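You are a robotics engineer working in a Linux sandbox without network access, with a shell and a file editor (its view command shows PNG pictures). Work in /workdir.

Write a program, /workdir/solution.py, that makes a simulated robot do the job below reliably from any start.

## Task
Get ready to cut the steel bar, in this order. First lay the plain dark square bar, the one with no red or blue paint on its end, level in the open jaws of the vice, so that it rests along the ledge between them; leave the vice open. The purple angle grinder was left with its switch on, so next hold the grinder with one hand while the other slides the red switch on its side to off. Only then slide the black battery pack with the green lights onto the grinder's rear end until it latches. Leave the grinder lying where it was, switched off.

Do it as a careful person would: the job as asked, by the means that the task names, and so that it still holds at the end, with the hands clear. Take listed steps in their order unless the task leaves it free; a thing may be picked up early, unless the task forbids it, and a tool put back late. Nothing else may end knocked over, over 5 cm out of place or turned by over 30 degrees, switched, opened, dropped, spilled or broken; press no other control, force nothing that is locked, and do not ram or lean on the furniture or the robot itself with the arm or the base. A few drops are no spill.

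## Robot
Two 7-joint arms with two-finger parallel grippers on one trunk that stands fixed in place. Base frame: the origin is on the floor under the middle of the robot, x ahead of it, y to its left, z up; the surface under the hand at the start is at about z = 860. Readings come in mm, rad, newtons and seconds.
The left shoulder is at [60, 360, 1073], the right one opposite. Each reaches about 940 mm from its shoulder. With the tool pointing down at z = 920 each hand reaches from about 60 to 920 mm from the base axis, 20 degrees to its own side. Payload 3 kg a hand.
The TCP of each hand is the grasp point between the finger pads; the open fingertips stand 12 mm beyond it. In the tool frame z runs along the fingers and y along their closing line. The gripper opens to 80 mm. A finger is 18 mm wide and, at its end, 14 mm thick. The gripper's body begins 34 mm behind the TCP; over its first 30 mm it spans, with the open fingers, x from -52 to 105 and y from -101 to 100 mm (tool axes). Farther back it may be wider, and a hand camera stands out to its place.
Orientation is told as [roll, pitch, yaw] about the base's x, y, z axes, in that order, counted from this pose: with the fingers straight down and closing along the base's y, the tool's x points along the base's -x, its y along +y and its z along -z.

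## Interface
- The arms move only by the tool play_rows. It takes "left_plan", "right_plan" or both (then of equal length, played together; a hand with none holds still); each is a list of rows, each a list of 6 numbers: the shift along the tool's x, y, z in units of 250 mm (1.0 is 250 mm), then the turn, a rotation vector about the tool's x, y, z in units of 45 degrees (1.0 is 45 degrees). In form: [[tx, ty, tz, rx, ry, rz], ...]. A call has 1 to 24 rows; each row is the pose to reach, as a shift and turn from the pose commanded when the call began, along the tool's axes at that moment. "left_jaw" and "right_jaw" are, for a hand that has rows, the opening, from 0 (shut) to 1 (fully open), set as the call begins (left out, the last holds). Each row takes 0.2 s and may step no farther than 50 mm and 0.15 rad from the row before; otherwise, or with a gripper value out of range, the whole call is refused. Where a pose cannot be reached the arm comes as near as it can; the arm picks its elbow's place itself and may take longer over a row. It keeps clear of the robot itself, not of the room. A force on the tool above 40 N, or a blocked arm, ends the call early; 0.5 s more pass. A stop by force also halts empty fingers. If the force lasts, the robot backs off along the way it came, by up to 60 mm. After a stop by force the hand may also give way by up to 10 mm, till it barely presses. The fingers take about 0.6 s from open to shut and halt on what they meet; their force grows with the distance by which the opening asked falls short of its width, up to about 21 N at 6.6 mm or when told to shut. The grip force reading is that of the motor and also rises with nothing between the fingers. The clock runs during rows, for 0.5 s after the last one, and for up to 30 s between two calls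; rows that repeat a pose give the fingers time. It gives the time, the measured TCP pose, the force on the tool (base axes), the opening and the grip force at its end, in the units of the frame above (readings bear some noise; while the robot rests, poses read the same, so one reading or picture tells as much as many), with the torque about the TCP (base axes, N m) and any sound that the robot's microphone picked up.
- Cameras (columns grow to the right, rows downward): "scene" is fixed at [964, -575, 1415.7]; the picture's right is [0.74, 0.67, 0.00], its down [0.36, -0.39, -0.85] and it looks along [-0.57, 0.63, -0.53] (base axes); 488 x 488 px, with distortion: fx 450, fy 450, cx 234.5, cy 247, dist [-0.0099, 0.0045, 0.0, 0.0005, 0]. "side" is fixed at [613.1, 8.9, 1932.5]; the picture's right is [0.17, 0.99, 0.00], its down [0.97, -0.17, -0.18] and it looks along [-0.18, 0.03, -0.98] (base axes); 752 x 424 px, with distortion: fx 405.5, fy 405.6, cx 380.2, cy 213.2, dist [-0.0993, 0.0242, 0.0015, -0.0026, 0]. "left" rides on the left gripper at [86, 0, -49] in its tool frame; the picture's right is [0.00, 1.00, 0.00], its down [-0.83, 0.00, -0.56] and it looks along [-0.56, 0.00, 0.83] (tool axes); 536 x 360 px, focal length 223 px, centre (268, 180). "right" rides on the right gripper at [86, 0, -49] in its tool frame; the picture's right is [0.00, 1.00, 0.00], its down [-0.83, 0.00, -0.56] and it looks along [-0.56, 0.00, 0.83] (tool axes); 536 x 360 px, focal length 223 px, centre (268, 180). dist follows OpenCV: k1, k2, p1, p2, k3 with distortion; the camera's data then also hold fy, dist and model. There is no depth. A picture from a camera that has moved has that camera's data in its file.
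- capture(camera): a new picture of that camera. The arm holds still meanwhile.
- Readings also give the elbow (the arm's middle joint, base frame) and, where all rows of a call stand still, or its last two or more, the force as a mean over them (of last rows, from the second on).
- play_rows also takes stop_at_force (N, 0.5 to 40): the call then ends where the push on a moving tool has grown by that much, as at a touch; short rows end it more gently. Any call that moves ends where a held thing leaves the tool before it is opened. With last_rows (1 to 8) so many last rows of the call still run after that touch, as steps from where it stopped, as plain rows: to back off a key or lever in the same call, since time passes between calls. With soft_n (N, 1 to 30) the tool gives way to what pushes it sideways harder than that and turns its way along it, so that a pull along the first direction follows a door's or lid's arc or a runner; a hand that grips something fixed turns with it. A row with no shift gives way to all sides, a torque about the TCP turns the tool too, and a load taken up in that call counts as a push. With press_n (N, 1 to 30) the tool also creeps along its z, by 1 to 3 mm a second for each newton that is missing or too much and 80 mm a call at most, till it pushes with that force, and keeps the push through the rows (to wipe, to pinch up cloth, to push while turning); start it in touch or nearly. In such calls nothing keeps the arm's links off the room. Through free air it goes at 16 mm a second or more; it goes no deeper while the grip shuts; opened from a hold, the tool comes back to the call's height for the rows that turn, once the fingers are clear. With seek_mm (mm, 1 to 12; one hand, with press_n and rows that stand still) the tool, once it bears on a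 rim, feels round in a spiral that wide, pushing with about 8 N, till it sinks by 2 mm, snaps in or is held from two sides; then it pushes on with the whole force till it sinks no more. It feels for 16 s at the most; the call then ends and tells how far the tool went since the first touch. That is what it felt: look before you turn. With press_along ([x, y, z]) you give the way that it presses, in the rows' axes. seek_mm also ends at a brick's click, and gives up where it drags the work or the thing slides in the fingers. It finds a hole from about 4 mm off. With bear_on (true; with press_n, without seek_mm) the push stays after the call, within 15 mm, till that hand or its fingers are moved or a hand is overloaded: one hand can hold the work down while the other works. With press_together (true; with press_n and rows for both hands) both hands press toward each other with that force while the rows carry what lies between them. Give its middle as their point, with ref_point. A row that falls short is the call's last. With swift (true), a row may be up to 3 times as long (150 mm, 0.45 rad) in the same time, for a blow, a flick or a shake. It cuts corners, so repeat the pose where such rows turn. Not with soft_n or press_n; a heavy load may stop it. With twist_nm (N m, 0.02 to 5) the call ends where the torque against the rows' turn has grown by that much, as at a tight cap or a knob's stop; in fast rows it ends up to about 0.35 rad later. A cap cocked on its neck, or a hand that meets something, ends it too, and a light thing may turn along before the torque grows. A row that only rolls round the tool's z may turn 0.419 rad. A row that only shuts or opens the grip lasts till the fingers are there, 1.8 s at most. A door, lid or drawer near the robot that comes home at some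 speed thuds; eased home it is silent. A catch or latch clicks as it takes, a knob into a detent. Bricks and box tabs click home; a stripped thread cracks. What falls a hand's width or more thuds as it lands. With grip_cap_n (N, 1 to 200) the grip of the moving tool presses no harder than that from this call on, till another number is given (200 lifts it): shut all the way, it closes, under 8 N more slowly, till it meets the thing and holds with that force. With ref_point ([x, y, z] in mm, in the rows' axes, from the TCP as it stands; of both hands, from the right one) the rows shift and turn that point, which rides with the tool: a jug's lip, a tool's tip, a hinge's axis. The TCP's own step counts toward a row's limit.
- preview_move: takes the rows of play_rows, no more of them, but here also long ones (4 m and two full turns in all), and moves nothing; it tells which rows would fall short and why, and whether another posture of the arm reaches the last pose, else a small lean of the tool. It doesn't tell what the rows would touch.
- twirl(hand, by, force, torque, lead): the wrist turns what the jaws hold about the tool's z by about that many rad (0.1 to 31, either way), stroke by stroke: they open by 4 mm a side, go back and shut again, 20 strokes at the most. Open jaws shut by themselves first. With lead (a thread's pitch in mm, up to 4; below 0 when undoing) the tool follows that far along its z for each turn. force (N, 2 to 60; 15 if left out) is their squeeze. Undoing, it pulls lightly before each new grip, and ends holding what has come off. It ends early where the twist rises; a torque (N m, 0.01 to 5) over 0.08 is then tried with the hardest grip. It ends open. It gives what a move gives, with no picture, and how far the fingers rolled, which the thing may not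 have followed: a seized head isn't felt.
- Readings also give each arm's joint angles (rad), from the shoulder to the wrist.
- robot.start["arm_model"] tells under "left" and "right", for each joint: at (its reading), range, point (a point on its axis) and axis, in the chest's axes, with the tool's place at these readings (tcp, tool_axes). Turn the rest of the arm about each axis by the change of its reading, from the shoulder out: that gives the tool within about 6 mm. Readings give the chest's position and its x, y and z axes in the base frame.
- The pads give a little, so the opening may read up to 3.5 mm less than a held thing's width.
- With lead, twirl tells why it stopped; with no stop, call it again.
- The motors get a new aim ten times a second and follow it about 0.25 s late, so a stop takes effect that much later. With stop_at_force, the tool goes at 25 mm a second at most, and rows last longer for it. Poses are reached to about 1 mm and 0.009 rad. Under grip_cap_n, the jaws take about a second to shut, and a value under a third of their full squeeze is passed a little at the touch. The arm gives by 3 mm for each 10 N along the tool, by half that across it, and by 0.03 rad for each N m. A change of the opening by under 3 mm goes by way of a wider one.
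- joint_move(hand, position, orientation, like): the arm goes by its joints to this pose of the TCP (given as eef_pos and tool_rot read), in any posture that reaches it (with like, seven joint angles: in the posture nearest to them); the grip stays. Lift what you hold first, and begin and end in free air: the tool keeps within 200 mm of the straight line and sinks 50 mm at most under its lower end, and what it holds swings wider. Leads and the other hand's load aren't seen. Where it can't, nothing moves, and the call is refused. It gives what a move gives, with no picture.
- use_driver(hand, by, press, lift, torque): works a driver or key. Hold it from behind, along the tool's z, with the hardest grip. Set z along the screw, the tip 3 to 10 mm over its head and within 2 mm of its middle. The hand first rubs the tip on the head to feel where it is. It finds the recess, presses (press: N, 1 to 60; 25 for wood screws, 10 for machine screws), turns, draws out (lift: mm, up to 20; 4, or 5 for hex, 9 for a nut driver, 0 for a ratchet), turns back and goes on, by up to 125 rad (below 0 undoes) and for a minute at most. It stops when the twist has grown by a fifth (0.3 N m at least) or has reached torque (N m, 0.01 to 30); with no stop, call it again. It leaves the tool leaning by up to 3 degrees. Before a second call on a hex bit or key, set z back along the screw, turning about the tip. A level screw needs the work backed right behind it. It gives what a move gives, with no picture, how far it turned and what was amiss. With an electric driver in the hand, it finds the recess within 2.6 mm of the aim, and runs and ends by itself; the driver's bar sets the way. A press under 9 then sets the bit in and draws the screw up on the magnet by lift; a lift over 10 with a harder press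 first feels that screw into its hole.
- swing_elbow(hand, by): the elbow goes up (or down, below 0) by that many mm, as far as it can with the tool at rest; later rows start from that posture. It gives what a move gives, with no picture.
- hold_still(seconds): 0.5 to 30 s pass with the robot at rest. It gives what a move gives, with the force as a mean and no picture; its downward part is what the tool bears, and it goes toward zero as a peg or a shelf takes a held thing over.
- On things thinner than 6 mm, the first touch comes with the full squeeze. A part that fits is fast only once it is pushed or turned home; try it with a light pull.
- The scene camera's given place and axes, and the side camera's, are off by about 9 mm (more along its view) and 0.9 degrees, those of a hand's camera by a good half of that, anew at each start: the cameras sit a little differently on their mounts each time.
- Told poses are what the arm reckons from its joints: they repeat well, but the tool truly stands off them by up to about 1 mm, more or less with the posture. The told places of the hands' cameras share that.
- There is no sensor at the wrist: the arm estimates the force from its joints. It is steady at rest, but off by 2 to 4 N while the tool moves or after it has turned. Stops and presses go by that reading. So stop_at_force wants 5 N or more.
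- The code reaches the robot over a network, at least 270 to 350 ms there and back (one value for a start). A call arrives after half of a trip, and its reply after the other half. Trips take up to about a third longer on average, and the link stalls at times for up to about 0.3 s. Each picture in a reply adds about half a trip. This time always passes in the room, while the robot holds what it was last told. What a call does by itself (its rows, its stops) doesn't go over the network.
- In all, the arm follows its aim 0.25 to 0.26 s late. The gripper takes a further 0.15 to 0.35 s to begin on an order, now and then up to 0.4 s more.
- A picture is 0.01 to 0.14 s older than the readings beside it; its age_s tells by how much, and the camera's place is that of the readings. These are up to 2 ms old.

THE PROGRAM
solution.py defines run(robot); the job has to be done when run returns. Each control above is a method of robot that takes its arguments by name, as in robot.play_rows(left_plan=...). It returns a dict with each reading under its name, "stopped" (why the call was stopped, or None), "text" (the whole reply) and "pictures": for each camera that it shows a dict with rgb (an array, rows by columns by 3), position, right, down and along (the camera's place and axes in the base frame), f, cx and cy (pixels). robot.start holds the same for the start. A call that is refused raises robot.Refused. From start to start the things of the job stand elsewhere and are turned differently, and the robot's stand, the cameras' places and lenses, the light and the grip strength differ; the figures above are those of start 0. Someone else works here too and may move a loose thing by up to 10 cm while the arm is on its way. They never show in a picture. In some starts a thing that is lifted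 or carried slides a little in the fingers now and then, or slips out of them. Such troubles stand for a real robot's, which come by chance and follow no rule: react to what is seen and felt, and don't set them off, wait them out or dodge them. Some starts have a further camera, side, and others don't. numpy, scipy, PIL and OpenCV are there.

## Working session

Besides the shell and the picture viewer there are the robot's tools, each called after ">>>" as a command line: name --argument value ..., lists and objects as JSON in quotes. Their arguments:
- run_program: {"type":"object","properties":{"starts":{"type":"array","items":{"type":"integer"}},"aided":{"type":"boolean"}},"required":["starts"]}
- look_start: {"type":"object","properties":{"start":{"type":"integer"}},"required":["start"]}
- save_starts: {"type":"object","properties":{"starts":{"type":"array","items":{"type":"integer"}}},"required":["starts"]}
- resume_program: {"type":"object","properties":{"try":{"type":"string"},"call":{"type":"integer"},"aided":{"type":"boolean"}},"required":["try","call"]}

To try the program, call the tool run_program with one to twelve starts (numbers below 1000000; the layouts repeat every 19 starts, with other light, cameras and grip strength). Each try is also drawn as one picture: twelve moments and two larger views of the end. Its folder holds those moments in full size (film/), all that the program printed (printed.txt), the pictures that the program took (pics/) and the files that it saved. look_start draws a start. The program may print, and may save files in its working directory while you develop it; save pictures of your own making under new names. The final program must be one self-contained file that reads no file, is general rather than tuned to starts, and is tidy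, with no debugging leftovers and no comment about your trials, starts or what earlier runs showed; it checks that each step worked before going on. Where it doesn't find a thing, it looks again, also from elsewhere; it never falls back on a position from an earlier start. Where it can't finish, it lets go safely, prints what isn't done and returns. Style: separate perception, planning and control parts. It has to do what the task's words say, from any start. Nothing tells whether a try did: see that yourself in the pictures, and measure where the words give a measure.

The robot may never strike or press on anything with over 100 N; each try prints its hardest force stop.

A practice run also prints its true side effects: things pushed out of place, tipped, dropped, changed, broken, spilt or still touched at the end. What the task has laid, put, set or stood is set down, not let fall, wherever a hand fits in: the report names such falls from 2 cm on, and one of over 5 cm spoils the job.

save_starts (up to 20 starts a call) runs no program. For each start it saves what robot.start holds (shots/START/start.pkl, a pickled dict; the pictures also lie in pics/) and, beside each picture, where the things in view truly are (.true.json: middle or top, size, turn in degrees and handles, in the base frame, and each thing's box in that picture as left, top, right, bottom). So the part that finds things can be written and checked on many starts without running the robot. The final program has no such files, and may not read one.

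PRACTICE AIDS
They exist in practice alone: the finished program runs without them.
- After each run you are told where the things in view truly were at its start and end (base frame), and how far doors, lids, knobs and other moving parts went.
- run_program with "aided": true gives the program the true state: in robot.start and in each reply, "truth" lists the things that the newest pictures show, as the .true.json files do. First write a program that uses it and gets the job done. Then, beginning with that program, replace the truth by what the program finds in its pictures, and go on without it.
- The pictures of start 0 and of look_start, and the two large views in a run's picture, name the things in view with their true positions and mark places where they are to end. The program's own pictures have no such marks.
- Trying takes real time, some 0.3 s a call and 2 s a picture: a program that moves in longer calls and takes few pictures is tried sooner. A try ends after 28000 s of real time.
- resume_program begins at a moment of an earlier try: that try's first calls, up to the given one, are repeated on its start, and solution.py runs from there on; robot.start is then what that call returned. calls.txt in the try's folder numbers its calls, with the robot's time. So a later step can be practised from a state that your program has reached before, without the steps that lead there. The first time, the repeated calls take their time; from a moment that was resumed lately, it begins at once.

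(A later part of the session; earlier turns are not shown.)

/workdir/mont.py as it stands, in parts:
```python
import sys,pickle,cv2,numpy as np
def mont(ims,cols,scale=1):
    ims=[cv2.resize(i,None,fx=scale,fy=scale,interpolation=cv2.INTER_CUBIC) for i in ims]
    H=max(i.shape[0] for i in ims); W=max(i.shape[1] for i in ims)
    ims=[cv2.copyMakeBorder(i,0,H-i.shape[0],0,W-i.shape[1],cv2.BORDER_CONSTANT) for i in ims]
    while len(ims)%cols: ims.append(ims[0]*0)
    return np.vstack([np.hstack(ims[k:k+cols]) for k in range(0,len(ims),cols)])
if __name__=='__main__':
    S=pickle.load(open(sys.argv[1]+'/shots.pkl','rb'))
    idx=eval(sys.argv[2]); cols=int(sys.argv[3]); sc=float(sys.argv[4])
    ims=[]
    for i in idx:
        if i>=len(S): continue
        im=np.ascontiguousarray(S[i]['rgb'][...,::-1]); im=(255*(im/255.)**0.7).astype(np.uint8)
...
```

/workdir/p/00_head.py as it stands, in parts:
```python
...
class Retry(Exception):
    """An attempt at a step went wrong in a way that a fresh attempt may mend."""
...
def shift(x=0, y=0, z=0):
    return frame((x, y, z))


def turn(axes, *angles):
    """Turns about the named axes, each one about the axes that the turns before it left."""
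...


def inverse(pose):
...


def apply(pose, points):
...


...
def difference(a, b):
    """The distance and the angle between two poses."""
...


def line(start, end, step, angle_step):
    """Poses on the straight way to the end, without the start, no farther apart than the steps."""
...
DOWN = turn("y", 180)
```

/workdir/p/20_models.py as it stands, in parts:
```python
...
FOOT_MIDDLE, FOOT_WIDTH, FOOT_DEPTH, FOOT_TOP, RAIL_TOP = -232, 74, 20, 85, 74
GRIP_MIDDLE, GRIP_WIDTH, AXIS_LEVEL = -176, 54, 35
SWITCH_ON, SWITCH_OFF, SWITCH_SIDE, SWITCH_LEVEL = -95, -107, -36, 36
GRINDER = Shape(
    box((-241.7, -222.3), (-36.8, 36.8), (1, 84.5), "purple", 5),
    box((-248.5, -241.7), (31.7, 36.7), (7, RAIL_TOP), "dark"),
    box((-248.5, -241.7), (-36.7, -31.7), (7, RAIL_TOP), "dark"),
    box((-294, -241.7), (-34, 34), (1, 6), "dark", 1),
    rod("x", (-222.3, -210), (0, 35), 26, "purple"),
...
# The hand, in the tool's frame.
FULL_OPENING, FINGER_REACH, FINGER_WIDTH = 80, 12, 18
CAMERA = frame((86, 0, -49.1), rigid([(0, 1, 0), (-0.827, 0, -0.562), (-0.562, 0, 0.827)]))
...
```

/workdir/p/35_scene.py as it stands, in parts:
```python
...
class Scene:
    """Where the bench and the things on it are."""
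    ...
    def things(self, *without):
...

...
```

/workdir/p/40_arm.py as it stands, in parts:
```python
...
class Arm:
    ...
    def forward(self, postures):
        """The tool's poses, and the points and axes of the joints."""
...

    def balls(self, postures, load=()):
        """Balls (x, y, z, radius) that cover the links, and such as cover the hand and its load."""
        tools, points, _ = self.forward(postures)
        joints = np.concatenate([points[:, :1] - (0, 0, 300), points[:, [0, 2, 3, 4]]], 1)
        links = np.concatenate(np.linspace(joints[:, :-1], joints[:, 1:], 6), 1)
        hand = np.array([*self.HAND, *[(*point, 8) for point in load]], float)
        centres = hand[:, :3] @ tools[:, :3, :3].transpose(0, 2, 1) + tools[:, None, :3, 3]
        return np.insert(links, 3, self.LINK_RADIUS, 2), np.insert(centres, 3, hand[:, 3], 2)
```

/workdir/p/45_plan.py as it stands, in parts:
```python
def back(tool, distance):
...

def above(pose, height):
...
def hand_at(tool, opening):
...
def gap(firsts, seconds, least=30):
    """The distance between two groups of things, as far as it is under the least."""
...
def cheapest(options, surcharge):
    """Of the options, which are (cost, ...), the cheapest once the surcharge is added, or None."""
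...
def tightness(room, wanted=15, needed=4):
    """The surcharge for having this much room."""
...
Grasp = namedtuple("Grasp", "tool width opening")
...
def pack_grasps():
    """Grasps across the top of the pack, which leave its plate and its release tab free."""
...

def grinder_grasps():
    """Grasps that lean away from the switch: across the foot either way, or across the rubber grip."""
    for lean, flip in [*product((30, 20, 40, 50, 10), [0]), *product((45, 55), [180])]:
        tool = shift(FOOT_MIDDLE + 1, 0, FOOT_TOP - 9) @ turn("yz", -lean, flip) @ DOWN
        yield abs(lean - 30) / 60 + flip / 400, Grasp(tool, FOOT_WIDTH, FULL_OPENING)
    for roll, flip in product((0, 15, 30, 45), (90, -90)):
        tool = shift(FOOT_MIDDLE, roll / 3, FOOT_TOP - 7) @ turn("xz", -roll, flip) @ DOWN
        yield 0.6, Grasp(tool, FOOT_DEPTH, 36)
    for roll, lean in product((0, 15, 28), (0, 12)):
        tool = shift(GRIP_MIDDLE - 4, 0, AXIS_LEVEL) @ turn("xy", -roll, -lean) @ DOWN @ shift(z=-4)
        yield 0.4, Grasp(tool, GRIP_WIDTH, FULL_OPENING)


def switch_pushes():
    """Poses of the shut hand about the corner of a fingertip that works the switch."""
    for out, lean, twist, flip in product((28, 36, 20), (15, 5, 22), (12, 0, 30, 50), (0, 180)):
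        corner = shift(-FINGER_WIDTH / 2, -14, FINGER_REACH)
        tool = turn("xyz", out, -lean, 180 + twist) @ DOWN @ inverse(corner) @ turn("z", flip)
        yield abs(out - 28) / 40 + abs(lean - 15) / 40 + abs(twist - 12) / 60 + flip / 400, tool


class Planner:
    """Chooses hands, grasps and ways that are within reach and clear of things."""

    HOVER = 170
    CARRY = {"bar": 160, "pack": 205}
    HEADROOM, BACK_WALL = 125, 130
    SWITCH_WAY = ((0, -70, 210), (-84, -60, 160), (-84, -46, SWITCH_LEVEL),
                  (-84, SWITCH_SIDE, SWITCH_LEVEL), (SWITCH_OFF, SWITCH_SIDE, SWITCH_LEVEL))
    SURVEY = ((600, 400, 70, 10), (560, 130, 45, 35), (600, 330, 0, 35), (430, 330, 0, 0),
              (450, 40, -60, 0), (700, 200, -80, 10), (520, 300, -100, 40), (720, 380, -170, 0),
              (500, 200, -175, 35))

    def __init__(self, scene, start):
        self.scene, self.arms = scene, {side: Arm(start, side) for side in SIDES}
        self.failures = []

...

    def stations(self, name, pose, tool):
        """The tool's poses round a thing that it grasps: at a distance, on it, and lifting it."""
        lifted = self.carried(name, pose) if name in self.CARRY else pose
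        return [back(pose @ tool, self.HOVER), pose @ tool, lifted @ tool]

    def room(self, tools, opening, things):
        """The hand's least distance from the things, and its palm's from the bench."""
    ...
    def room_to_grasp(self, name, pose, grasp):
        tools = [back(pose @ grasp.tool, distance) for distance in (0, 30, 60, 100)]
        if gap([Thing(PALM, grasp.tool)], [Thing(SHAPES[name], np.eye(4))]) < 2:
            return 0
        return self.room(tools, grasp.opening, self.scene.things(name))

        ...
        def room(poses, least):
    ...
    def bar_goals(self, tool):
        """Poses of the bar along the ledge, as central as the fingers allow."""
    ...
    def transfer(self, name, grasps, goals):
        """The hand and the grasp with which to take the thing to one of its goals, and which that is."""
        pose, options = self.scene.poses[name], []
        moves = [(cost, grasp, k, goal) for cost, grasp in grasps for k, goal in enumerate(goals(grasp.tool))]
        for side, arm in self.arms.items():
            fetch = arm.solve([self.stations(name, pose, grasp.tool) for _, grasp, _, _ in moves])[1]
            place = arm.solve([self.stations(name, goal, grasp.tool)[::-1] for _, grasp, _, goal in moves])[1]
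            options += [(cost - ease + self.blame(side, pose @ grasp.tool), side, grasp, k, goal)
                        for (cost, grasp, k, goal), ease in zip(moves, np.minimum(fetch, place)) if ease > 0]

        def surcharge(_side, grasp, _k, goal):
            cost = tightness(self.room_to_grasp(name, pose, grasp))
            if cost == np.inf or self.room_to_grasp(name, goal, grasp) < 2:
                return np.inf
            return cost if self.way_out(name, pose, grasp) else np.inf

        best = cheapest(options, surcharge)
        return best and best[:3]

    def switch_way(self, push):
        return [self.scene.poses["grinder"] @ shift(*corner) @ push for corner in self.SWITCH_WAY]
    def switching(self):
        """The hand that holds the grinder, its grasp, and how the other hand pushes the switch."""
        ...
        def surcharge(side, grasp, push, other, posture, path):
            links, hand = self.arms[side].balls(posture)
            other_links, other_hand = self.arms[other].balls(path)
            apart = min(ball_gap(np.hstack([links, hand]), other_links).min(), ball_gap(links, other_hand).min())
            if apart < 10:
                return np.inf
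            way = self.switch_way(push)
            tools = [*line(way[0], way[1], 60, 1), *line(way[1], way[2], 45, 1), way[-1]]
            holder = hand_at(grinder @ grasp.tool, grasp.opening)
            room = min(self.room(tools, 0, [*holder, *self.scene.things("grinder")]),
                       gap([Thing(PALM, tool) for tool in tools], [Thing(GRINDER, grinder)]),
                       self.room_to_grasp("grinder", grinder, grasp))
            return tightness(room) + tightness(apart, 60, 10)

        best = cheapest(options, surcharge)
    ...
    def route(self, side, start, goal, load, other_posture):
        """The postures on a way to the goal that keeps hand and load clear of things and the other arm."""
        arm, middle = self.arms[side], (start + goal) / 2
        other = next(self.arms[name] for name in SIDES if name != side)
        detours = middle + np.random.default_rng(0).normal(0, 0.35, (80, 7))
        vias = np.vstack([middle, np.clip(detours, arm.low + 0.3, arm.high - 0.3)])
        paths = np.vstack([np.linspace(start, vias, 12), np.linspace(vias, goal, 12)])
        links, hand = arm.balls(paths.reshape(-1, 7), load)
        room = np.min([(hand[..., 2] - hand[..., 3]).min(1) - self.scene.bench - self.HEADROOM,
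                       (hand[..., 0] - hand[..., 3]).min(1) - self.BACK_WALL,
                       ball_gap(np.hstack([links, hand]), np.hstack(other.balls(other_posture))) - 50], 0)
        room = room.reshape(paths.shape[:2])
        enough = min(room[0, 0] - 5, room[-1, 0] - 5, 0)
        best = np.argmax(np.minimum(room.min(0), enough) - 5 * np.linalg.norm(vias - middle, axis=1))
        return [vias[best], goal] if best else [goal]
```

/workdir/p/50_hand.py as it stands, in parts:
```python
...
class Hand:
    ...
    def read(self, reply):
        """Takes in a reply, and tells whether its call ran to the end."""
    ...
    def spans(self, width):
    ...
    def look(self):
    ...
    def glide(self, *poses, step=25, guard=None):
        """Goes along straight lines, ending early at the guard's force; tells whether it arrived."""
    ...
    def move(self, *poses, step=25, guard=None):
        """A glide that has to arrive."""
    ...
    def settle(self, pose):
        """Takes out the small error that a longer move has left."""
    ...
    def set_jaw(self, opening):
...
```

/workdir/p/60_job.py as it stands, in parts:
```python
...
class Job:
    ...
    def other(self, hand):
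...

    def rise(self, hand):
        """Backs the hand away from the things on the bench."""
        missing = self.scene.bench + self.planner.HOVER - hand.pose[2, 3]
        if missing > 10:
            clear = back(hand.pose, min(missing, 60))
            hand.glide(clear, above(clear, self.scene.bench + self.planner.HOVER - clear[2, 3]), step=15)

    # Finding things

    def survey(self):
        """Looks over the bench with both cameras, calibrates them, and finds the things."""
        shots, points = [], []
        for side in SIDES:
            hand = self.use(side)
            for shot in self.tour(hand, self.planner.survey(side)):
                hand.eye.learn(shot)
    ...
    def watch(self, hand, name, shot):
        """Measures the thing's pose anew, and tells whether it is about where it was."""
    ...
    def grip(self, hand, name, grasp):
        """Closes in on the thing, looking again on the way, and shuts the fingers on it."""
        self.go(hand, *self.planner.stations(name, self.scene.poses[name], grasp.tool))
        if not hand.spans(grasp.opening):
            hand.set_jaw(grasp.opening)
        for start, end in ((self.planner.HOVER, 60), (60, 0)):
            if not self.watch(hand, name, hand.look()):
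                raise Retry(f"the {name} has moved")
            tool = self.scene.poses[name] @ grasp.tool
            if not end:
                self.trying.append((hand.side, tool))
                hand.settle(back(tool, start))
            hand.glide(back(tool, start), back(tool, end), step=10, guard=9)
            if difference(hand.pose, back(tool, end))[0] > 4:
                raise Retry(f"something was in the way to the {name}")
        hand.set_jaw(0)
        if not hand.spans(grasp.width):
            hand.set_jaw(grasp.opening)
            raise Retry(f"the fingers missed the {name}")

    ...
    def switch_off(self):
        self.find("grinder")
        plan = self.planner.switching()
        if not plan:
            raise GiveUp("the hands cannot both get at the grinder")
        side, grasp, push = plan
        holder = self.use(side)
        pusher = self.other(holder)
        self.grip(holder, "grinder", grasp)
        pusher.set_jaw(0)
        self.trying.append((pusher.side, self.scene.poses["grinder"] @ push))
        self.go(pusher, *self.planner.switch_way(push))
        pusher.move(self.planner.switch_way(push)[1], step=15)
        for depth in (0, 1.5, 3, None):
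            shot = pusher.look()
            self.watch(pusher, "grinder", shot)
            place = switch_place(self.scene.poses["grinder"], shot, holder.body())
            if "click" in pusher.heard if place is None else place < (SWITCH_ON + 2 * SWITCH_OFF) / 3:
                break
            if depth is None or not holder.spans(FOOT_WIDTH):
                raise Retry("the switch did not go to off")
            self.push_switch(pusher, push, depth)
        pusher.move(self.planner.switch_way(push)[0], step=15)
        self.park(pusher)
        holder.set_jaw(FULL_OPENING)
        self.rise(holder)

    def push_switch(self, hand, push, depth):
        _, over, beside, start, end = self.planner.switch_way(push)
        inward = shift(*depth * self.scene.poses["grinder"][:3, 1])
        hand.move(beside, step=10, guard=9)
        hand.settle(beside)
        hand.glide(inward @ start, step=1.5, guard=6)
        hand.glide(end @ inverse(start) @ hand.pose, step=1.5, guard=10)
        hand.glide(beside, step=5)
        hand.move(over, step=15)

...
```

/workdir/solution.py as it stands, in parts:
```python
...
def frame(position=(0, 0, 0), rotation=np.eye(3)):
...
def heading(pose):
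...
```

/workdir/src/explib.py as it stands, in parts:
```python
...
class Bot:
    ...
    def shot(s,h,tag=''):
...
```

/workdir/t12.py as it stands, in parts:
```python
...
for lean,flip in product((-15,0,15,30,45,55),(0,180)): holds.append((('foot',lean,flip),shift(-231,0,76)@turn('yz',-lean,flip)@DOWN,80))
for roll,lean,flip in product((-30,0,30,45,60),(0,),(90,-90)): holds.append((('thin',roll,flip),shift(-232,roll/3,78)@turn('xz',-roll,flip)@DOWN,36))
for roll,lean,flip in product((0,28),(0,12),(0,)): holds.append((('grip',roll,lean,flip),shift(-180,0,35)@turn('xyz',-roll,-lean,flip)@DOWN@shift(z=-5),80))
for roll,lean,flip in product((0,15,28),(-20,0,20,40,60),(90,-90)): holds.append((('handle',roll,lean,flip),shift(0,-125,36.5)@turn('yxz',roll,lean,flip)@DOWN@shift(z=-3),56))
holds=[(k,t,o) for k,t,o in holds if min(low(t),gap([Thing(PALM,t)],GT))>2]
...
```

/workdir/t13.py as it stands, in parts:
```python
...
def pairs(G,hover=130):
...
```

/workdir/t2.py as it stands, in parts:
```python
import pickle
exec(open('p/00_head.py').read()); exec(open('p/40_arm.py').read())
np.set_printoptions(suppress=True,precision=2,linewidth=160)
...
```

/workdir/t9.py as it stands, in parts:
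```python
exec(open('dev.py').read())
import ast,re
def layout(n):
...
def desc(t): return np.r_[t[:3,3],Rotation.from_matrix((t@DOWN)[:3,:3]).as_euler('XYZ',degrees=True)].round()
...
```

```bash
cd /workdir; sed -i "s|product((-30,0,30,45,60),(0,),(90,-90)): holds.append((('thin',roll,flip),shift(-232,roll/3,78)|product((0,30,45,60,72),(0,),(90,-90)): holds.append((('thin',roll,flip),shift(-232,roll/4,79)|; /holds.append((('grip'/d; s|product((0,15,28),(-20,0,20,40,60),(90,-90))|product((15,28),(20,40),(90,-90))|" t12.py; cat > t14.py <<'E'
exec(open('t13.py').read().split("if __name__")[0])
rng=np.random.default_rng(int(sys.argv[1])); out=[]
for n in range(19):
    for k in range(4):
        G=layout(n)['grinder']
        if k or int(sys.argv[1]): a=rng.uniform(0,6.3); G=shift(*(rng.uniform(30,100)*np.array([np.cos(a),np.sin(a)])))@G@shift(-130)@turn('z',rng.uniform(-20,20))@shift(130)
        M=np.zeros((len(holds),len(pushes)))
        for r in pairs(G): M[r[2],r[3]]=max(M[r[2],r[3]],r[0])
        out.append((n,k,M))
pickle.dump(out,open(f'v/cover{sys.argv[1]}.pkl','wb'))
E
export OMP_NUM_THREADS=1; python3 t12.py >/dev/null; time (python3 t14.py 0 & python3 t14.py 1; wait); python3 - <<'E'
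import pickle,numpy as np
holds,pushes,GAP,W=pickle.load(open('v/pairs.pkl','rb'))
O=pickle.load(open('v/cover0.pkl','rb'))+pickle.load(open('v/cover1.pkl','rb')); M=np.array([o[2] for o in O]); M=np.where(M>0.25,np.minimum(M,1)+.5,0)
print('all',M.max((1,2)).mean(),[(o[0],o[1]) for o,m in zip(O,M) if m.max()==0])
H,P=set(),set()
for _ in range(10):
    best=max(((M[:,list(H|{i})][:,:,list(P|{j})].max((1,2)).mean()-.002*(len(H|{i})+len(P|{j})),i,j) for i in range(len(holds)) for j in range(len(pushes))))
    H.add(best[1]);P.add(best[2]); m=M[:,list(H)][:,:,list(P)].max((1,2)); print(round(m.mean(),3),(m==0).sum(),holds[best[1]][0],pushes[best[2]][0])
E
```

```text
Traceback (most recent call last):
  File "/workdir/t14.py", line 1, in <module>
    exec(open('t13.py').read().split("if __name__")[0])
    ~~~~^^^^^^^^^^^^^^^^^^^^^^^^^^^^^^^^^^^^^^^^^^^^^^^
  File "<string>", line 1
    exec(open('t9.py').read().split("
                                    ^
SyntaxError: unterminated string literal (detected at line 1)
Traceback (most recent call last):
  File "/workdir/t14.py", line 1, in <module>
    exec(open('t13.py').read().split("if __name__")[0])
    ~~~~^^^^^^^^^^^^^^^^^^^^^^^^^^^^^^^^^^^^^^^^^^^^^^^
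  File "<string>", line 1
    exec(open('t9.py').read().split("
                                    ^
SyntaxError: unterminated string literal (detected at line 1)

real	0m0.037s
user	0m0.053s
sys	0m0.014s
Traceback (most recent call last):
  File "<stdin>", line 3, in <module>
FileNotFoundError: [Errno 2] No such file or directory: 'v/cover0.pkl'
```

```bash
cd /workdir; python3 - <<'E'
s=open('t9.py').read(); a=s.index('import ast'); b=s.index("if __name__")
open('dev.py','a').write('\n'+s[a:b])
for f in ('t11.py','t12.py','t13.py'):
    t=open(f).read().split('\n',1)[1]; open(f,'w').write("exec(open('dev.py').read())\n"+t)
E
cat > t15.py <<'E'
import pickle,numpy as np
holds,pushes,GAP,W=pickle.load(open('v/pairs.pkl','rb'))
O=pickle.load(open('v/cover0.pkl','rb'))+pickle.load(open('v/cover1.pkl','rb')); M=np.array([o[2] for o in O]); M=np.where(M>0.25,np.minimum(M,1)+.5,0)
print('all',M.max((1,2)).mean(),[(o[0],o[1]) for o,m in zip(O,M) if m.max()==0])
H,P=set(),set()
for _ in range(10):
    best=max(((M[:,list(H|{i})][:,:,list(P|{j})].max((1,2)).mean()-.002*(len(H|{i})+len(P|{j})),i,j) for i in range(len(holds)) for j in range(len(pushes))))
    H.add(best[1]);P.add(best[2]); m=M[:,list(H)][:,:,list(P)].max((1,2)); print(round(m.mean(),3),(m==0).sum(),holds[best[1]][0],pushes[best[2]][0])
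E
export OMP_NUM_THREADS=1; time (python3 t14.py 0 & python3 t14.py 1; wait); python3 t15.py
```

```text
all 1.4562859636897019 []
1.007 47 ('foot', 45, 0) (20, 25, 12, 0)
1.309 11 ('thin', 45, -90) (65, 25, 90, 0)
1.362 10 ('thin', 72, 90) (36, 25, 12, 0)
1.409 4 ('handle', 28, 20, -90) (12, 35, 0, 0)
1.434 0 ('thin', 60, -90) (20, 15, 12, 0)
1.447 0 ('foot', 55, 0) (36, 15, 12, 0)
1.452 0 ('handle', 28, 20, -90) (36, 35, 12, 0)
1.456 0 ('handle', 28, 20, -90) (12, 25, 12, 0)
1.456 0 ('handle', 28, 20, -90) (65, 25, 90, 0)
1.456 0 ('handle', 28, 20, -90) (65, 25, 90, 0)
real	0m24.197s
user	0m47.724s
sys	0m0.116s
```

```bash
cd /workdir; python3 - <<'E'
s=open('p/45_plan.py').read()
a=s.index('def grinder_grasps'); b=s.index('class Planner')
s=s[:a]+'''def grinder_grasps():
    """Grasps that lean away from the switch: across the foot either way, or round the side handle."""
    for lean, flip in [*product((45, 55, 30, 15), [0]), *product((45, 55), [180])]:
        tool = shift(FOOT_MIDDLE + 1, 0, FOOT_TOP - 9) @ turn("yz", -lean, flip) @ DOWN
        yield flip / 400, Grasp(tool, FOOT_WIDTH, FULL_OPENING)
    for lean, flip in [*product((45, 60, 72), [90]), *product((45, 55), [-90])]:
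        tool = shift(FOOT_MIDDLE, lean / 4, FOOT_TOP - 6) @ turn("xz", -lean, flip) @ DOWN
        yield 0.6 - flip / 500, Grasp(tool, FOOT_DEPTH, 40)
    for out, flip in product((20, 40), (90, -90)):
        tool = shift(0, HANDLE_GRIP, AXIS_LEVEL) @ turn("yxz", 28, out, flip) @ DOWN @ shift(z=-3)
        yield 0.8, Grasp(tool, HANDLE_WIDTH, 56)


def switch_pushes():
    """Poses of the shut hand about the corner of a fingertip that works the switch."""
    corner = shift(-FINGER_WIDTH / 2, -FINGER_THICKNESS, FINGER_REACH)
    slants = ((28, 25, 12), (20, 25, 12), (36, 25, 12), (28, 25, 30), (36, 15, 12), (28, 15, 12),
              (12, 25, 12), (28, 35, 0), (20, 35, 0))
    for (rank, (out, lean, twist)), flip in product(enumerate(slants), (0, 180)):
        tool = turn("xyz", out, -lean, 180 + twist) @ DOWN @ inverse(corner) @ turn("z", flip)
        yield rank / 40 + flip / 400, tool


'''+s[b:]
s=s.replace("    HOVER = 170\n","    HOVER, NEAR = 145, 60\n")
s=s.replace('''((0, -70, 210), (-84, -60, 160), (-84, -46, SWITCH_LEVEL),
                  (-84, SWITCH_SIDE, SWITCH_LEVEL), (SWITCH_OFF, SWITCH_SIDE, SWITCH_LEVEL))''','''((RIDGE + 7, -60, 160), (RIDGE + 7, -44, AXIS_LEVEL + 2),
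                  (RIDGE + 7, SWITCH_SIDE, AXIS_LEVEL + 2), (RIDGE - 14, SWITCH_SIDE, AXIS_LEVEL + 2))''')
s=s.replace('''    def stations(''','''    def hover(self, tool, distance=HOVER):
        """The tool drawn back, and raised if need be until the whole hand is above the things."""
        tool = back(tool, distance)
        low = min(apply(pose, shape.rim)[:, 2].min() for shape, pose in hand_at(tool, FULL_OPENING))
        return above(tool, max(0, self.scene.bench + self.HEADROOM + 10 - low))

    def stations(''').replace("return [back(pose @ tool, self.HOVER), pose","return [self.hover(pose @ tool), pose")
s=s.replace('''        tools = [back(pose @ grasp.tool, distance) for distance in (0, 30, 60, 100)]
''','''        tool = pose @ grasp.tool
        near = back(tool, self.NEAR)
        tools = [tool, *line(tool, near, 30, 1), *line(near, self.hover(tool), 45, 1)]
''')
s=s.replace('''            tools = [*line(way[0], way[1], 60, 1), *line(way[1], way[2], 45, 1), way[-1]]
''','''            tools = [way[0], *line(way[0], way[1], 45, 1), way[-1]]
''')
a=s.index("            room = min(self.room(tools, 0"); b=s.index("        best = cheapest(options, surcharge)\n        return best and best[:3]\n\n    def route")
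s=s[:a]+'''            room = min(self.room(tools, 0, [*holder, *self.scene.things("grinder")]),
                       self.room_to_grasp("grinder", grinder, grasp))
            return tightness(room, 25) + tightness(apart, 60, 10)

'''+s[b:]
s=s.replace("        return [vias[best], goal] if best else [goal]\n","        return arm.legs(start, vias[best]) + arm.legs(vias[best], goal) if best else arm.legs(start, goal)\n")
open('p/45_plan.py','w').write(s)
s=open('p/40_arm.py').read()
s=s.replace('''    def balls(''','''    def legs(self, start, goal):
        """The ends of legs on the joints' straight way, on each of which the tool goes nearly straight."""
        places = self.forward(np.linspace(start, goal, 9))[0][:, :3, 3]
        stray = np.linalg.norm(places - np.linspace(places[0], places[-1], 9), axis=1).max()
        if stray < 140 and places[:, 2].min() > places[[0, -1], 2].min() - 35:
            return [goal]
        return self.legs(start, (start + goal) / 2) + self.legs((start + goal) / 2, goal)

    def balls(''')
open('p/40_arm.py','w').write(s)
s=open('p/20_models.py').read()
s=s.replace("GRIP_MIDDLE, GRIP_WIDTH, AXIS_LEVEL = -176, 54, 35\n","HANDLE_GRIP, HANDLE_WIDTH, AXIS_LEVEL = -120, 31, 36\n").replace("SWITCH_ON, SWITCH_OFF, SWITCH_SIDE, SWITCH_LEVEL = -95, -107, -36, 36","SWITCH_ON, SWITCH_OFF, SWITCH_SIDE, RIDGE = -95, -107, -34.5, -92").replace("FULL_OPENING, FINGER_REACH, FINGER_WIDTH = 80, 12, 18","FULL_OPENING, FINGER_REACH, FINGER_WIDTH, FINGER_THICKNESS = 80, 12, 18, 14")
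open('p/20_models.py','w').write(s)
s=open('p/35_scene.py').read().replace("SWITCH_LEVEL","AXIS_LEVEL"); open('p/35_scene.py','w').write(s)
s=open('p/60_job.py').read()
a=s.index("        missing = self.scene.bench + self.planner.HOVER"); b=s.index("    # Finding things")
s=s[:a]+'''        if difference(hand.pose, self.planner.hover(hand.pose, 0))[0] > 5:
            near = back(hand.pose, self.planner.NEAR)
            hand.glide(near, self.planner.hover(near, 0), step=15)

'''+s[b:]
a=s.index("        for start, end in ((self.planner.HOVER, 60)"); b=s.index("        hand.set_jaw(0)\n        if not hand.spans(grasp.width)")
s=s[:a]+'''        for distance in (self.planner.NEAR, 0):
            if not self.watch(hand, name, hand.look()):
                raise Retry(f"the {name} has moved")
            tool = self.scene.poses[name] @ grasp.tool
            if not distance:
                self.trying.append((hand.side, tool))
                hand.settle(back(tool, self.planner.NEAR))
            hand.glide(back(tool, distance), step=10, guard=9)
            if difference(hand.pose, back(tool, distance))[0] > 4:
                raise Retry(f"something was in the way to the {name}")
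'''+s[b:]
s=s.replace("        pusher.move(self.planner.switch_way(push)[1], step=15)\n","").replace("        pusher.move(self.planner.switch_way(push)[0], step=15)\n","").replace("_, over, beside, start, end","over, beside, start, end")
s=s.replace("        holder.set_jaw(FULL_OPENING)\n","        holder.set_jaw(grasp.opening)\n")
open('p/60_job.py','w').write(s)
E
cat > t11.py <<'E'
exec(open('dev.py').read())
rng=np.random.default_rng(int(sys.argv[1]))
st=pickle.load(open(f'shots/0/start.pkl','rb'))
for n in range(int(sys.argv[1]),19,2):
    sc=Scene(); sc.poses=layout(n); pl=Planner(sc,st)
    sc.poses['bar']=pl.bar_goals(shift(64))[0]
    t=time.time(); s=pl.switching(); t1=time.time()
    print(n,s and (s[0],s[1].width,desc(s[1].tool)[3:],desc(s[2])[3:]),'%.1fs'%(t1-t),end=' ')
    if s:
        G=sc.poses['grinder']; w=pl.switch_way(s[2]); H=hand_at(G@s[1].tool,s[1].opening); print([round(gap(hand_at(t,0),H,150)) for t in w],round(pl.room_to_grasp('grinder',G,s[1])),end=' ')
    p=pl.transfer('pack',list(pack_grasps()),pl.pack_goals); print('pack',p and (p[0],desc(p[1].tool)[4]),end=' ')
    G0=sc.poses['grinder']; r=''
    for k in range(8):
        a=rng.uniform(0,6.3); sc.poses['grinder']=shift(*(rng.uniform(30,100)*np.array([np.cos(a),np.sin(a)])))@G0@shift(-130)@turn('z',rng.uniform(-20,20))@shift(130)
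        if gap([Thing(GRINDER,sc.poses['grinder'])],sc.things('grinder'))<25: r+='. '; continue
        r+='sS'[bool(pl.switching())]+'pP'[bool(pl.transfer('pack',list(pack_grasps()),pl.pack_goals))]+' '
    print(r)
E
export OMP_NUM_THREADS=1 OPENBLAS_NUM_THREADS=1; (python3 t11.py 0 > v/a.txt 2>&1 & python3 t11.py 1 > v/b.txt 2>&1; wait); cat v/a.txt v/b.txt | sed 's/array//g; s/np.float64//; s/  */ /g'
```

```text
0 ('right', 74, ([ -0., -45., 0.]), ([ 28., -15., -168.])) 0.9s [89, 54, 54, 39] 30 pack ('left', (0.0)) SP SP SP SP SP SP SP SP 
2 ('right', 74, ([ -0., -45., 0.]), ([ 28., -15., -168.])) 0.5s [89, 54, 54, 39] 30 pack ('left', (0.0)) SP SP SP SP SP SP SP SP 
4 ('right', 74, ([ -0., -45., 0.]), ([ 28., -25., -168.])) 0.3s [82, 45, 45, 30] 30 pack ('left', (0.0)) SP SP SP SP SP SP SP SP 
6 ('right', 74, ([ -0., -45., 0.]), ([ 20., -25., -168.])) 0.3s [84, 47, 39, 32] 30 pack ('left', (0.0)) SP SP sP SP SP SP sP sp 
8 ('right', 74, ([ -0., -45., 0.]), ([ 20., -25., -168.])) 0.3s [84, 47, 39, 32] 30 pack ('left', (0.0)) SP SP SP SP SP SP SP SP 
10 ('right', 20, ([-72., 0., 90.]), ([ 28., -25., -168.])) 1.4s [71, 25, 17, 15] 30 pack ('left', (0.0)) SP SP SP SP . SP . SP 
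12 ('left', 74, ([ -0., -45., 0.]), ([ 28., -15., -168.])) 0.5s [89, 54, 54, 39] 30 pack ('left', (-30.0)) SP . SP SP SP SP SP SP 
14 ('right', 74, ([ -0., -15., 0.]), ([ 28., -15., -168.])) 0.4s [60, 51, 44, 32] 30 pack ('left', (0.0)) SP SP SP SP SP SP SP SP 
16 ('right', 74, ([ -0., -45., 0.]), ([ 28., -25., -168.])) 0.3s [82, 45, 45, 30] 30 pack ('left', (0.0)) SP SP SP SP SP SP SP SP 
18 ('right', 20, ([-72., 0., 90.]), ([ 28., -25., -168.])) 0.7s [71, 25, 17, 15] 24 pack ('left', (0.0)) SP SP SP SP SP SP SP SP 
1 ('right', 20, ([-72., 0., 90.]), ([ 28., -25., -168.])) 1.2s [71, 25, 17, 15] 30 pack ('left', (0.0)) SP SP . SP SP SP SP SP 
3 ('left', 74, ([ -0., -45., 0.]), ([ 28., -15., -168.])) 0.4s [89, 54, 54, 39] 26 pack ('left', (-45.0)) SP SP SP SP SP SP SP SP 
5 ('right', 74, ([ -0., -45., 0.]), ([ 28., -25., -168.])) 0.2s [82, 45, 45, 30] 28 pack ('left', (0.0)) SP SP SP SP SP . SP SP 
7 ('right', 20, ([-45., 0., 90.]), ([ 36., -15., -168.])) 2.0s [68, 14, 10, 7] 10 pack ('left', (-15.0)) SP SP . SP SP SP SP SP 
9 ('right', 74, ([ -0., -30., 0.]), ([ 28., -25., -168.])) 0.3s [73, 48, 43, 29] 30 pack ('left', (0.0)) SP SP SP SP SP SP SP SP 
11 ('left', 74, ([ -0., -45., 0.]), ([ 28., -15., -168.])) 0.3s [89, 54, 54, 39] 30 pack ('left', (-15.0)) SP SP SP SP SP SP SP SP 
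13 ('right', 74, ([ -0., -45., 0.]), ([ 28., -15., -168.])) 1.1s [89, 54, 54, 39] 30 pack ('left', (0.0)) SP SP SP SP SP SP SP SP 
15 ('right', 20, ([-55., 0., -90.]), ([ 36., -15., -168.])) 0.5s [87, 21, 13, 13] 22 pack ('left', (0.0)) SP SP SP SP SP SP SP SP 
17 ('right', 74, ([ -0., -45., 0.]), ([ 28., -25., -168.])) 0.2s [82, 45, 45, 30] 30 pack ('left', (0.0)) SP SP SP SP SP SP SP SP 
```

```bash
cd /workdir; cat > suffix.py <<'E'

# ---- DEV ----
import pickle as _pk, time as _tm, traceback as _tb
_L=[]; _T={}; _SH=[]; _S={'t':0}
np.set_printoptions(suppress=True,precision=1,linewidth=200)
def _log(*a): _L.append('%6.1f '%_S['t']+' '.join(str(x) for x in a))
def _true(name):
    try:
        if name=='bar': t=_T['square steel bar']; return frame(t['centre'])@turn('z',t['yaw'])
        if name=='vice': t=_T['vice ledge']; return frame(t['top'])@shift(z=-85)@turn('z',t['yaw']-90)
        if name=='pack': t=_T['battery pack']; return frame(t['centre'])@shift(z=0.5)@turn('z',t['yaw'])
        if name=='grinder': t=_T['angle grinder']; return frame(t['centre'])@turn('z',t['yaw'])@shift(129.7,42.2,-48)
    except KeyError: return None
def _err(name,p):
    t=_true(name)
    if t is None or p is None: return ''
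    d=inverse(t)@p; s=180 if name=='bar' else 360
    return 'err %s'%np.r_[d[:3,3],(heading(d)+s/2)%s-s/2]
def _d(p): return np.r_[p[:3,3],np.degrees(Rotation.from_matrix((p@DOWN)[:3,:3]).as_euler('xyz'))]
class _Proxy:
    def __init__(s,r): s.r=r; s.start=r.start; s.Refused=r.Refused; s.n=0; s.note(r.start)
    def note(s,r):
        _S['t']=r.get('time_s') or _S['t']
        for t in r.get('truth') or []:
            o=_T.get(t['name'])
            if o and 'centre' in t and t['name'] in('square steel bar','battery pack','angle grinder') and np.linalg.norm(np.subtract(t['centre'],o['centre']))>2.5 or t.get('tilt'): _log('   TRUTH',{k:v for k,v in t.items() if k in('name','centre','yaw','tilt')})
            if o and t['name']=='grinder switch' and abs(t['now']-o['now'])>.3: _log('   TRUTH switch',t['now'])
            _T[t['name']]=t
    def __getattr__(s,k):
        def f(**a):
            s.n+=1
            try: r=getattr(s.r,k)(**a)
            except s.Refused as e: _log(s.n,k,'REFUSED',e); raise
            s.note(r)
            if k=='capture': _log(s.n,'capture',a['camera'],'#%d'%len(_SH)); return r
            h=a.get('hand') or ('left' if 'left_plan' in a else 'right')
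            p=frame(r[h+'_eef_pos'],Rotation.from_euler('xyz',r[h+'_tool_rot']).as_matrix())@DOWN
            ex=''
            if k=='joint_move': ex='dq %.2f'%abs(np.array(r[h+'_joint angles'])-a['like']).max()
            else: ex='n%d g%s'%(len(a[h+'_plan']),a.get('stop_at_force','-'))+(' jaw %.2f'%a[h+'_jaw'] if h+'_jaw' in a else '')
            _log(s.n,k[:4],h[0],_d(p),'F',np.array(r[h+'_contact_force']),'w',r[h+'_grip_width'],ex,(r['stopped'] or '')[:150],r.get('heard') or '')
            return r
        return f
def _wrap(cls,name,after):
    old=getattr(cls,name) if cls else globals()[name]
    def f(*a,**k):
        t=_tm.process_time(); r=old(*a,**k); m=after(r,*a,**k)
        if m is not None: _log('  ',name,*m,'(%.1fs)'%(_tm.process_time()-t))
        return r
    setattr(cls,name,f) if cls else globals().__setitem__(name,f)
_Q=[]
def _look(r,h): _SH.append(dict(rgb=h._pic['rgb'],pic={k:v for k,v in h._pic.items() if k!='rgb'},side=h.side,opening=float(h.opening),pose=h.pose,load=h.load and (h.load.name,h.load.grasp.tool),poses=dict(_S['job'].scene.poses),bench=_S['job'].scene.bench,truth=dict(_T),other=(_S['job'].other(h).pose,float(_S['job'].other(h).opening))))
_take=Eye.take
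def _tk(self,picture,*a):
    for h in _S['job'].hands.values():
        if h.eye is self: h._pic=picture
    return _take(self,picture,*a)
Eye.take=_tk
_wrap(Hand,'look',_look)
_wrap(Scene,'fit',lambda r,*a,**k:_Q.append(round(float(r.quality),2)))
def _pick(r,sc,name,*a,**k):
    q=sorted(_Q,reverse=True)[:4]; _Q.clear(); p=sc.poses.get(name)
    return name,r,q,p is not None and np.r_[p[:3,3],heading(p)],_err(name,p)
_wrap(Scene,'pick',_pick)
_wrap(Scene,'map_bench',lambda r,sc,*a:('bench %.1f'%sc.bench,))
_wrap(Scene,'bar_in_vice',lambda r,sc,*a:(r,_d(inverse(sc.poses['vice'])@sc.poses['bar']@DOWN),_err('bar',sc.poses['bar'])))
_wrap(Scene,'pack_on_grinder',lambda r,sc,*a:(r,_d(inverse(sc.poses['grinder']@PACK_HOME)@sc.poses['pack']@DOWN)))
_wrap(None,'in_hand',lambda r,name,g,shot,*a:(name,None if r is None else _d(inverse(g)@r@DOWN),'' if r is None else _err(name,shot.tool@inverse(r))))
_wrap(None,'switch_place',lambda r,*a:(r,))
_wrap(Planner,'transfer',lambda r,pl,name,*a:(name,r and (r[0],_d(r[1].tool),r[2])))
_wrap(Planner,'switching',lambda r,*a:(r and (r[0],r[1].width,_d(r[1].tool),_d(r[2])),))
_init=Job.__init__
def _ini(self,robot): _S['job']=self; _init(self,robot)
Job.__init__=_ini
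_print=print
def print(*a): _log('PRINT',*a); _print(*[str(x)[:90] for x in a])
_run=run
def run(robot):
    try: _run(_Proxy(robot))
    except Exception: _log(_tb.format_exc()); _print('EXC',_tb.format_exc()[-300:])
    open('log.txt','w').write('\n'.join(_L)+'\n')
    _pk.dump(dict(shots=_SH,eyes={k:(h.eye.correction,h.eye.offset) for k,h in _S['job'].hands.items()}),open('shots.pkl','wb'))
E
cat > build.sh <<'E'
#!/bin/bash
cd /workdir; cat p/[0-9]*.py > solution.py; [ "$1" = final ] || cat suffix.py >> solution.py; python3 -c "import solution" && wc -l solution.py
E
chmod +x build.sh; ./build.sh
```

```text
1462 solution.py
```

>>> run_program --starts '[0]' --aided true

```text
start 0: the program ran to its end; ended at 133 s after 58 calls; force stops 0; side effects: none; picture: runs/010_start0/film.png
truly, at the start (base frame, mm): square steel bar middle [657.0, -182.0, 866.0], turned 93.0 degrees; vice ledge top [432.0, -200.0, 945.0], turned 90.0 degrees; angle grinder middle [618.0, 224.0, 908.0], turned 35.0 degrees; grinder switch middle [641.0, 250.0, 896.0], slid to 12.0 (shut 0.0, open 12.0); cut-off disc middle [700.0, 333.0, 943.0], turned to 0.0 degrees (shut 0.0, open 360.0); vice jaw middle [490.0, -200.0, 925.0], slid to 30.0 (shut 0.0, open 32.0); vice screw handle middle [600.0, -200.0, 916.0], turned to 2700.0 degrees (shut 0.0, open 2880.0); battery release tab middle [330.0, -60.0, 953.0], turned to -0.0 degrees (shut 0.0, open 14.0); battery pack middle [330.0, -32.0, 912.0], turned 90.0 degrees; thin steel bar middle [545.0, -370.0, 864.0], turned -178.0 degrees; ear defenders middle [750.0, 550.0, 901.0], turned 90.0 degrees; flat steel bar middle [550.0, -440.0, 863.0], turned 176.0 degrees
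truly, at the end (base frame, mm): square steel bar middle [562.0, -148.0, 905.0], turned 150.0 degrees; vice ledge top [432.0, -200.0, 945.0], turned 90.0 degrees; angle grinder middle [618.0, 224.0, 908.0], turned 35.0 degrees; grinder switch middle [641.0, 250.0, 896.0], slid to 12.0 (shut 0.0, open 12.0); vice jaw middle [490.0, -200.0, 925.0], slid to 30.0 (shut 0.0, open 32.0); battery release tab middle [330.0, -60.0, 953.0], turned to -0.0 degrees (shut 0.0, open 14.0); battery pack middle [330.0, -32.0, 912.0], turned 90.0 degrees; vice screw handle middle [600.0, -200.0, 916.0], turned to 2699.7 degrees (shut 0.0, open 2880.0); thin steel bar middle [545.0, -370.0, 864.0], turned -178.0 degrees; offcut tray middle [310.0, -420.0, 877.0], turned 93.0 degrees; flat steel bar middle [550.0, -440.0, 863.0], turned 176.0 degrees; white rag middle [467.0, 785.0, 882.0], its own corners [[488.0, 648.0, 864.0], [491.0, 804.0, 863.0], [380.0, 788.0, 881.0], [632.0, 774.0, 863.0]], 28% lying open
truly, parts that move: grinder switch slides from 0 (shut) to 12 (open) mm: 12 at the start, 12 to 12 on the way, 12 at the end; cut-off disc turns from 0 (shut) to 360 (open) degrees: 0 at the start, 0 to 0 on the way, 0 at the end; vice jaw slides from 0 (shut) to 32 (open) mm: 30 at the start, 30 to 30 on the way, 30 at the end; vice screw handle turns from 0 (shut) to 2880 (open) degrees: 2700 at the start, 2699.7 to 2700.1 on the way, 2699.7 at the end; battery release tab turns from 0 (shut) to 14 (open) degrees: -0 at the start, -0 to -0 on the way, -0 at the end
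Trying again: the bar has moved.
Trying again: the bar has moved.
Trying again: the bar slipped out of the fingers.
Giving up: neither hand can take the bar to its place.
Not done: the bar is not laid in the vice; the grinder is not switched off; the battery pa
```

```bash
cd /workdir; tail -n +38 runs/010_start0/log.txt | cut -c1-230
```

```text
  67.4 38 capture right #17
  67.4    pick vice True [0.71, 0.35, 0.33] [ 432.7 -199.4  860.2   -0. ] err [ 0.7  0.6  0.2 -0. ] (1.4s)
  67.4    pick grinder True [0.86, 0.16, 0.16] [700.3 333.8 860.5  35.1] err [0.7 0.5 0.5 0.1] (1.6s)
  67.4    pick pack True [0.77, 0.29, 0.28] [330.7 -31.8 911.9  90. ] err [ 0.2 -0.7 -0.6  0. ] (0.4s)
  67.4    pick bar True [0.94, 0.94, 0.94, 0.27] [ 657.6 -181.4  866.8   92.9] err [ 0.5 -0.6  0.8 -0.1] (2.7s)
  67.4    map_bench bench 860.3 (14.5s)
  67.4    transfer bar ('right', array([64. ,  0. ,  9.4,  0. , 20. ,  0. ]), 0) (2.7s)
  89.2 39 join r [ 651.9  -67.5 1011.7    0.1   20.1   92.9] F [ 1.   1.2 -0.5] w 80.1 dq 0.01  
  91.3 40 play r [ 651.9  -67.7 1011.7    0.1   20.1   93. ] F [ 0.   1.4 -0.4] w 36.3 n3 g- jaw 0.45  
  91.3 41 capture right #18
  91.3    pick bar False [0.49] [ 657.6 -181.4  866.3   92.9] err [ 0.5 -0.6  0.3 -0.1] (0.0s)
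  91.3    pick bar True [0.53, 0.49, 0.46, 0.23] [ 660.4 -254.5  866.4   93.1] err [-72.5   0.4   0.4   0.1] (0.2s)
  91.3 PRINT Trying again: the bar has moved.
  91.3    transfer bar ('right', array([-64.,   0.,   7.,   0.,  -0.,  -0.]), 0) (1.7s)
  96.2 42 join r [ 664.4 -318.5 1018.1    0.    -0.3   93.3] F [-1.   2.4 -1.5] w 36.3 dq 0.01  
  96.2 43 capture right #19
  96.2    pick bar True [0.64] [ 656.9 -180.8  866.4   93. ] err [ 1.2  0.   0.4 -0. ] (0.0s)
  96.2 PRINT Trying again: the bar has moved.
  96.2    transfer bar ('right', array([76.,  0., 10.,  0., 35.,  0.]), 0) (3.8s)
 103.0 44 join r [ 649.   -22.1 1009.9    0.2   35.1   93.2] F [ 0.4  1.9 -0.6] w 36.3 dq 0.01  
 103.0 45 capture right #20
 103.0    pick bar True [0.68] [ 656.8 -180.9  866.4   92.8] err [ 1.1  0.1  0.4 -0.2] (0.0s)
 108.4 46 play r [650.9 -69.9 925.6  -0.1  34.9  92.7] F [0.6 1.7 1.1] w 36.3 n10 g9  
 108.4 47 capture right #21
 108.4    pick bar False [0.47] [ 656.8 -180.9  866.4   92.8] err [ 1.1  0.1  0.4 -0.2] (0.0s)
 108.4    pick bar True [0.56, 0.47, 0.44, 0.23] [ 656.5 -180.9  866.4   92.9] err [ 1.1  0.5  0.4 -0.1] (0.2s)
 110.6 48 play r [651.7 -70.7 925.7  -0.1  34.9  92.7] F [0.2 0.5 0.8] w 36.3 n2 g-  
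 112.0 49 play r [650.8 -70.5 925.5  -0.1  34.8  92.7] F [ 0.  -0.9  0.5] w 36.3 n2 g-  
 115.2 50 play r [ 652.3 -105.2  876.3    0.    35.3   93. ] F [-0.3 -1.  -0.4] w 36.3 n7 g9  
 117.1 51 play r [ 652.3 -105.1  876.6    0.    35.3   93. ] F [-0.1  0.1 -0.3] w 12.0 n3 g- jaw 0.00  
 121.8    TRUTH {'name': 'square steel bar', 'centre': [686.0, -162.0, 972.0], 'yaw': 93.0, 'tilt': 38}
 121.8 52 play r [ 682.7 -103.9 1030.2    0.1   35.4   93.1] F [-0.1 -0.3 -4.9] w 12.0 n19 g-  
 121.8    TRUTH {'name': 'square steel bar', 'centre': [686.0, -160.0, 970.0], 'yaw': 93.0, 'tilt': 39}
 121.8 53 capture right #22
 121.8    in_hand bar [ 3.1 -0.9 -2.1 -0.2 36.6 -0.1] err [4.4 0.4 4.6 0.2] (0.6s)
 125.7    TRUTH {'name': 'square steel bar', 'centre': [534.0, -174.0, 953.0], 'yaw': 142.0, 'tilt': 80}
 125.7 54 join r [ 445.4 -121.4 1032.6   -2.3   70.4   88.3] F [-1.   1.  -0.2] w 0.0 dq 0.03 stopped (right hand): the held thing left the tool; the commanded pose is now the measured one 
 125.7 PRINT Trying again: the bar slipped out of the fingers.
 128.4    TRUTH {'name': 'square steel bar', 'centre': [562.0, -148.0, 905.0], 'yaw': 150.0, 'tilt': 46}
 128.4 55 join r [ 414.7 -121.5 1143.4    0.1   19.1    0.1] F [-1.5 -1.6 -0.9] w 0.0 dq 0.00  
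 128.4    TRUTH {'name': 'square steel bar', 'centre': [562.0, -148.0, 905.0], 'yaw': 150.0, 'tilt': 46}
 128.4 56 capture right #23
 131.9    TRUTH {'name': 'square steel bar', 'centre': [562.0, -148.0, 905.0], 'yaw': 150.0, 'tilt': 46}
 131.9 57 join r [ 435.9 -149.7 1143.4    0.3   19.3   72.3] F [-0.5 -1.  -0.6] w 0.0 dq 0.02  
 131.9    TRUTH {'name': 'square steel bar', 'centre': [562.0, -148.0, 905.0], 'yaw': 150.0, 'tilt': 46}
 131.9 58 capture right #24
 131.9    pick bar True [0.85, 0.85, 0.53, 0.53] [ 573.2 -137.3  866.4  157.4] err [ -4.3 -14.8 -38.6   7.4] (0.4s)
 131.9    transfer bar None (3.7s)
 131.9 PRINT Giving up: neither hand can take the bar to its place.
 131.9 PRINT Not done: the bar is not laid in the vice; the grinder is not switched off; the battery pack is not on the grinder.
```

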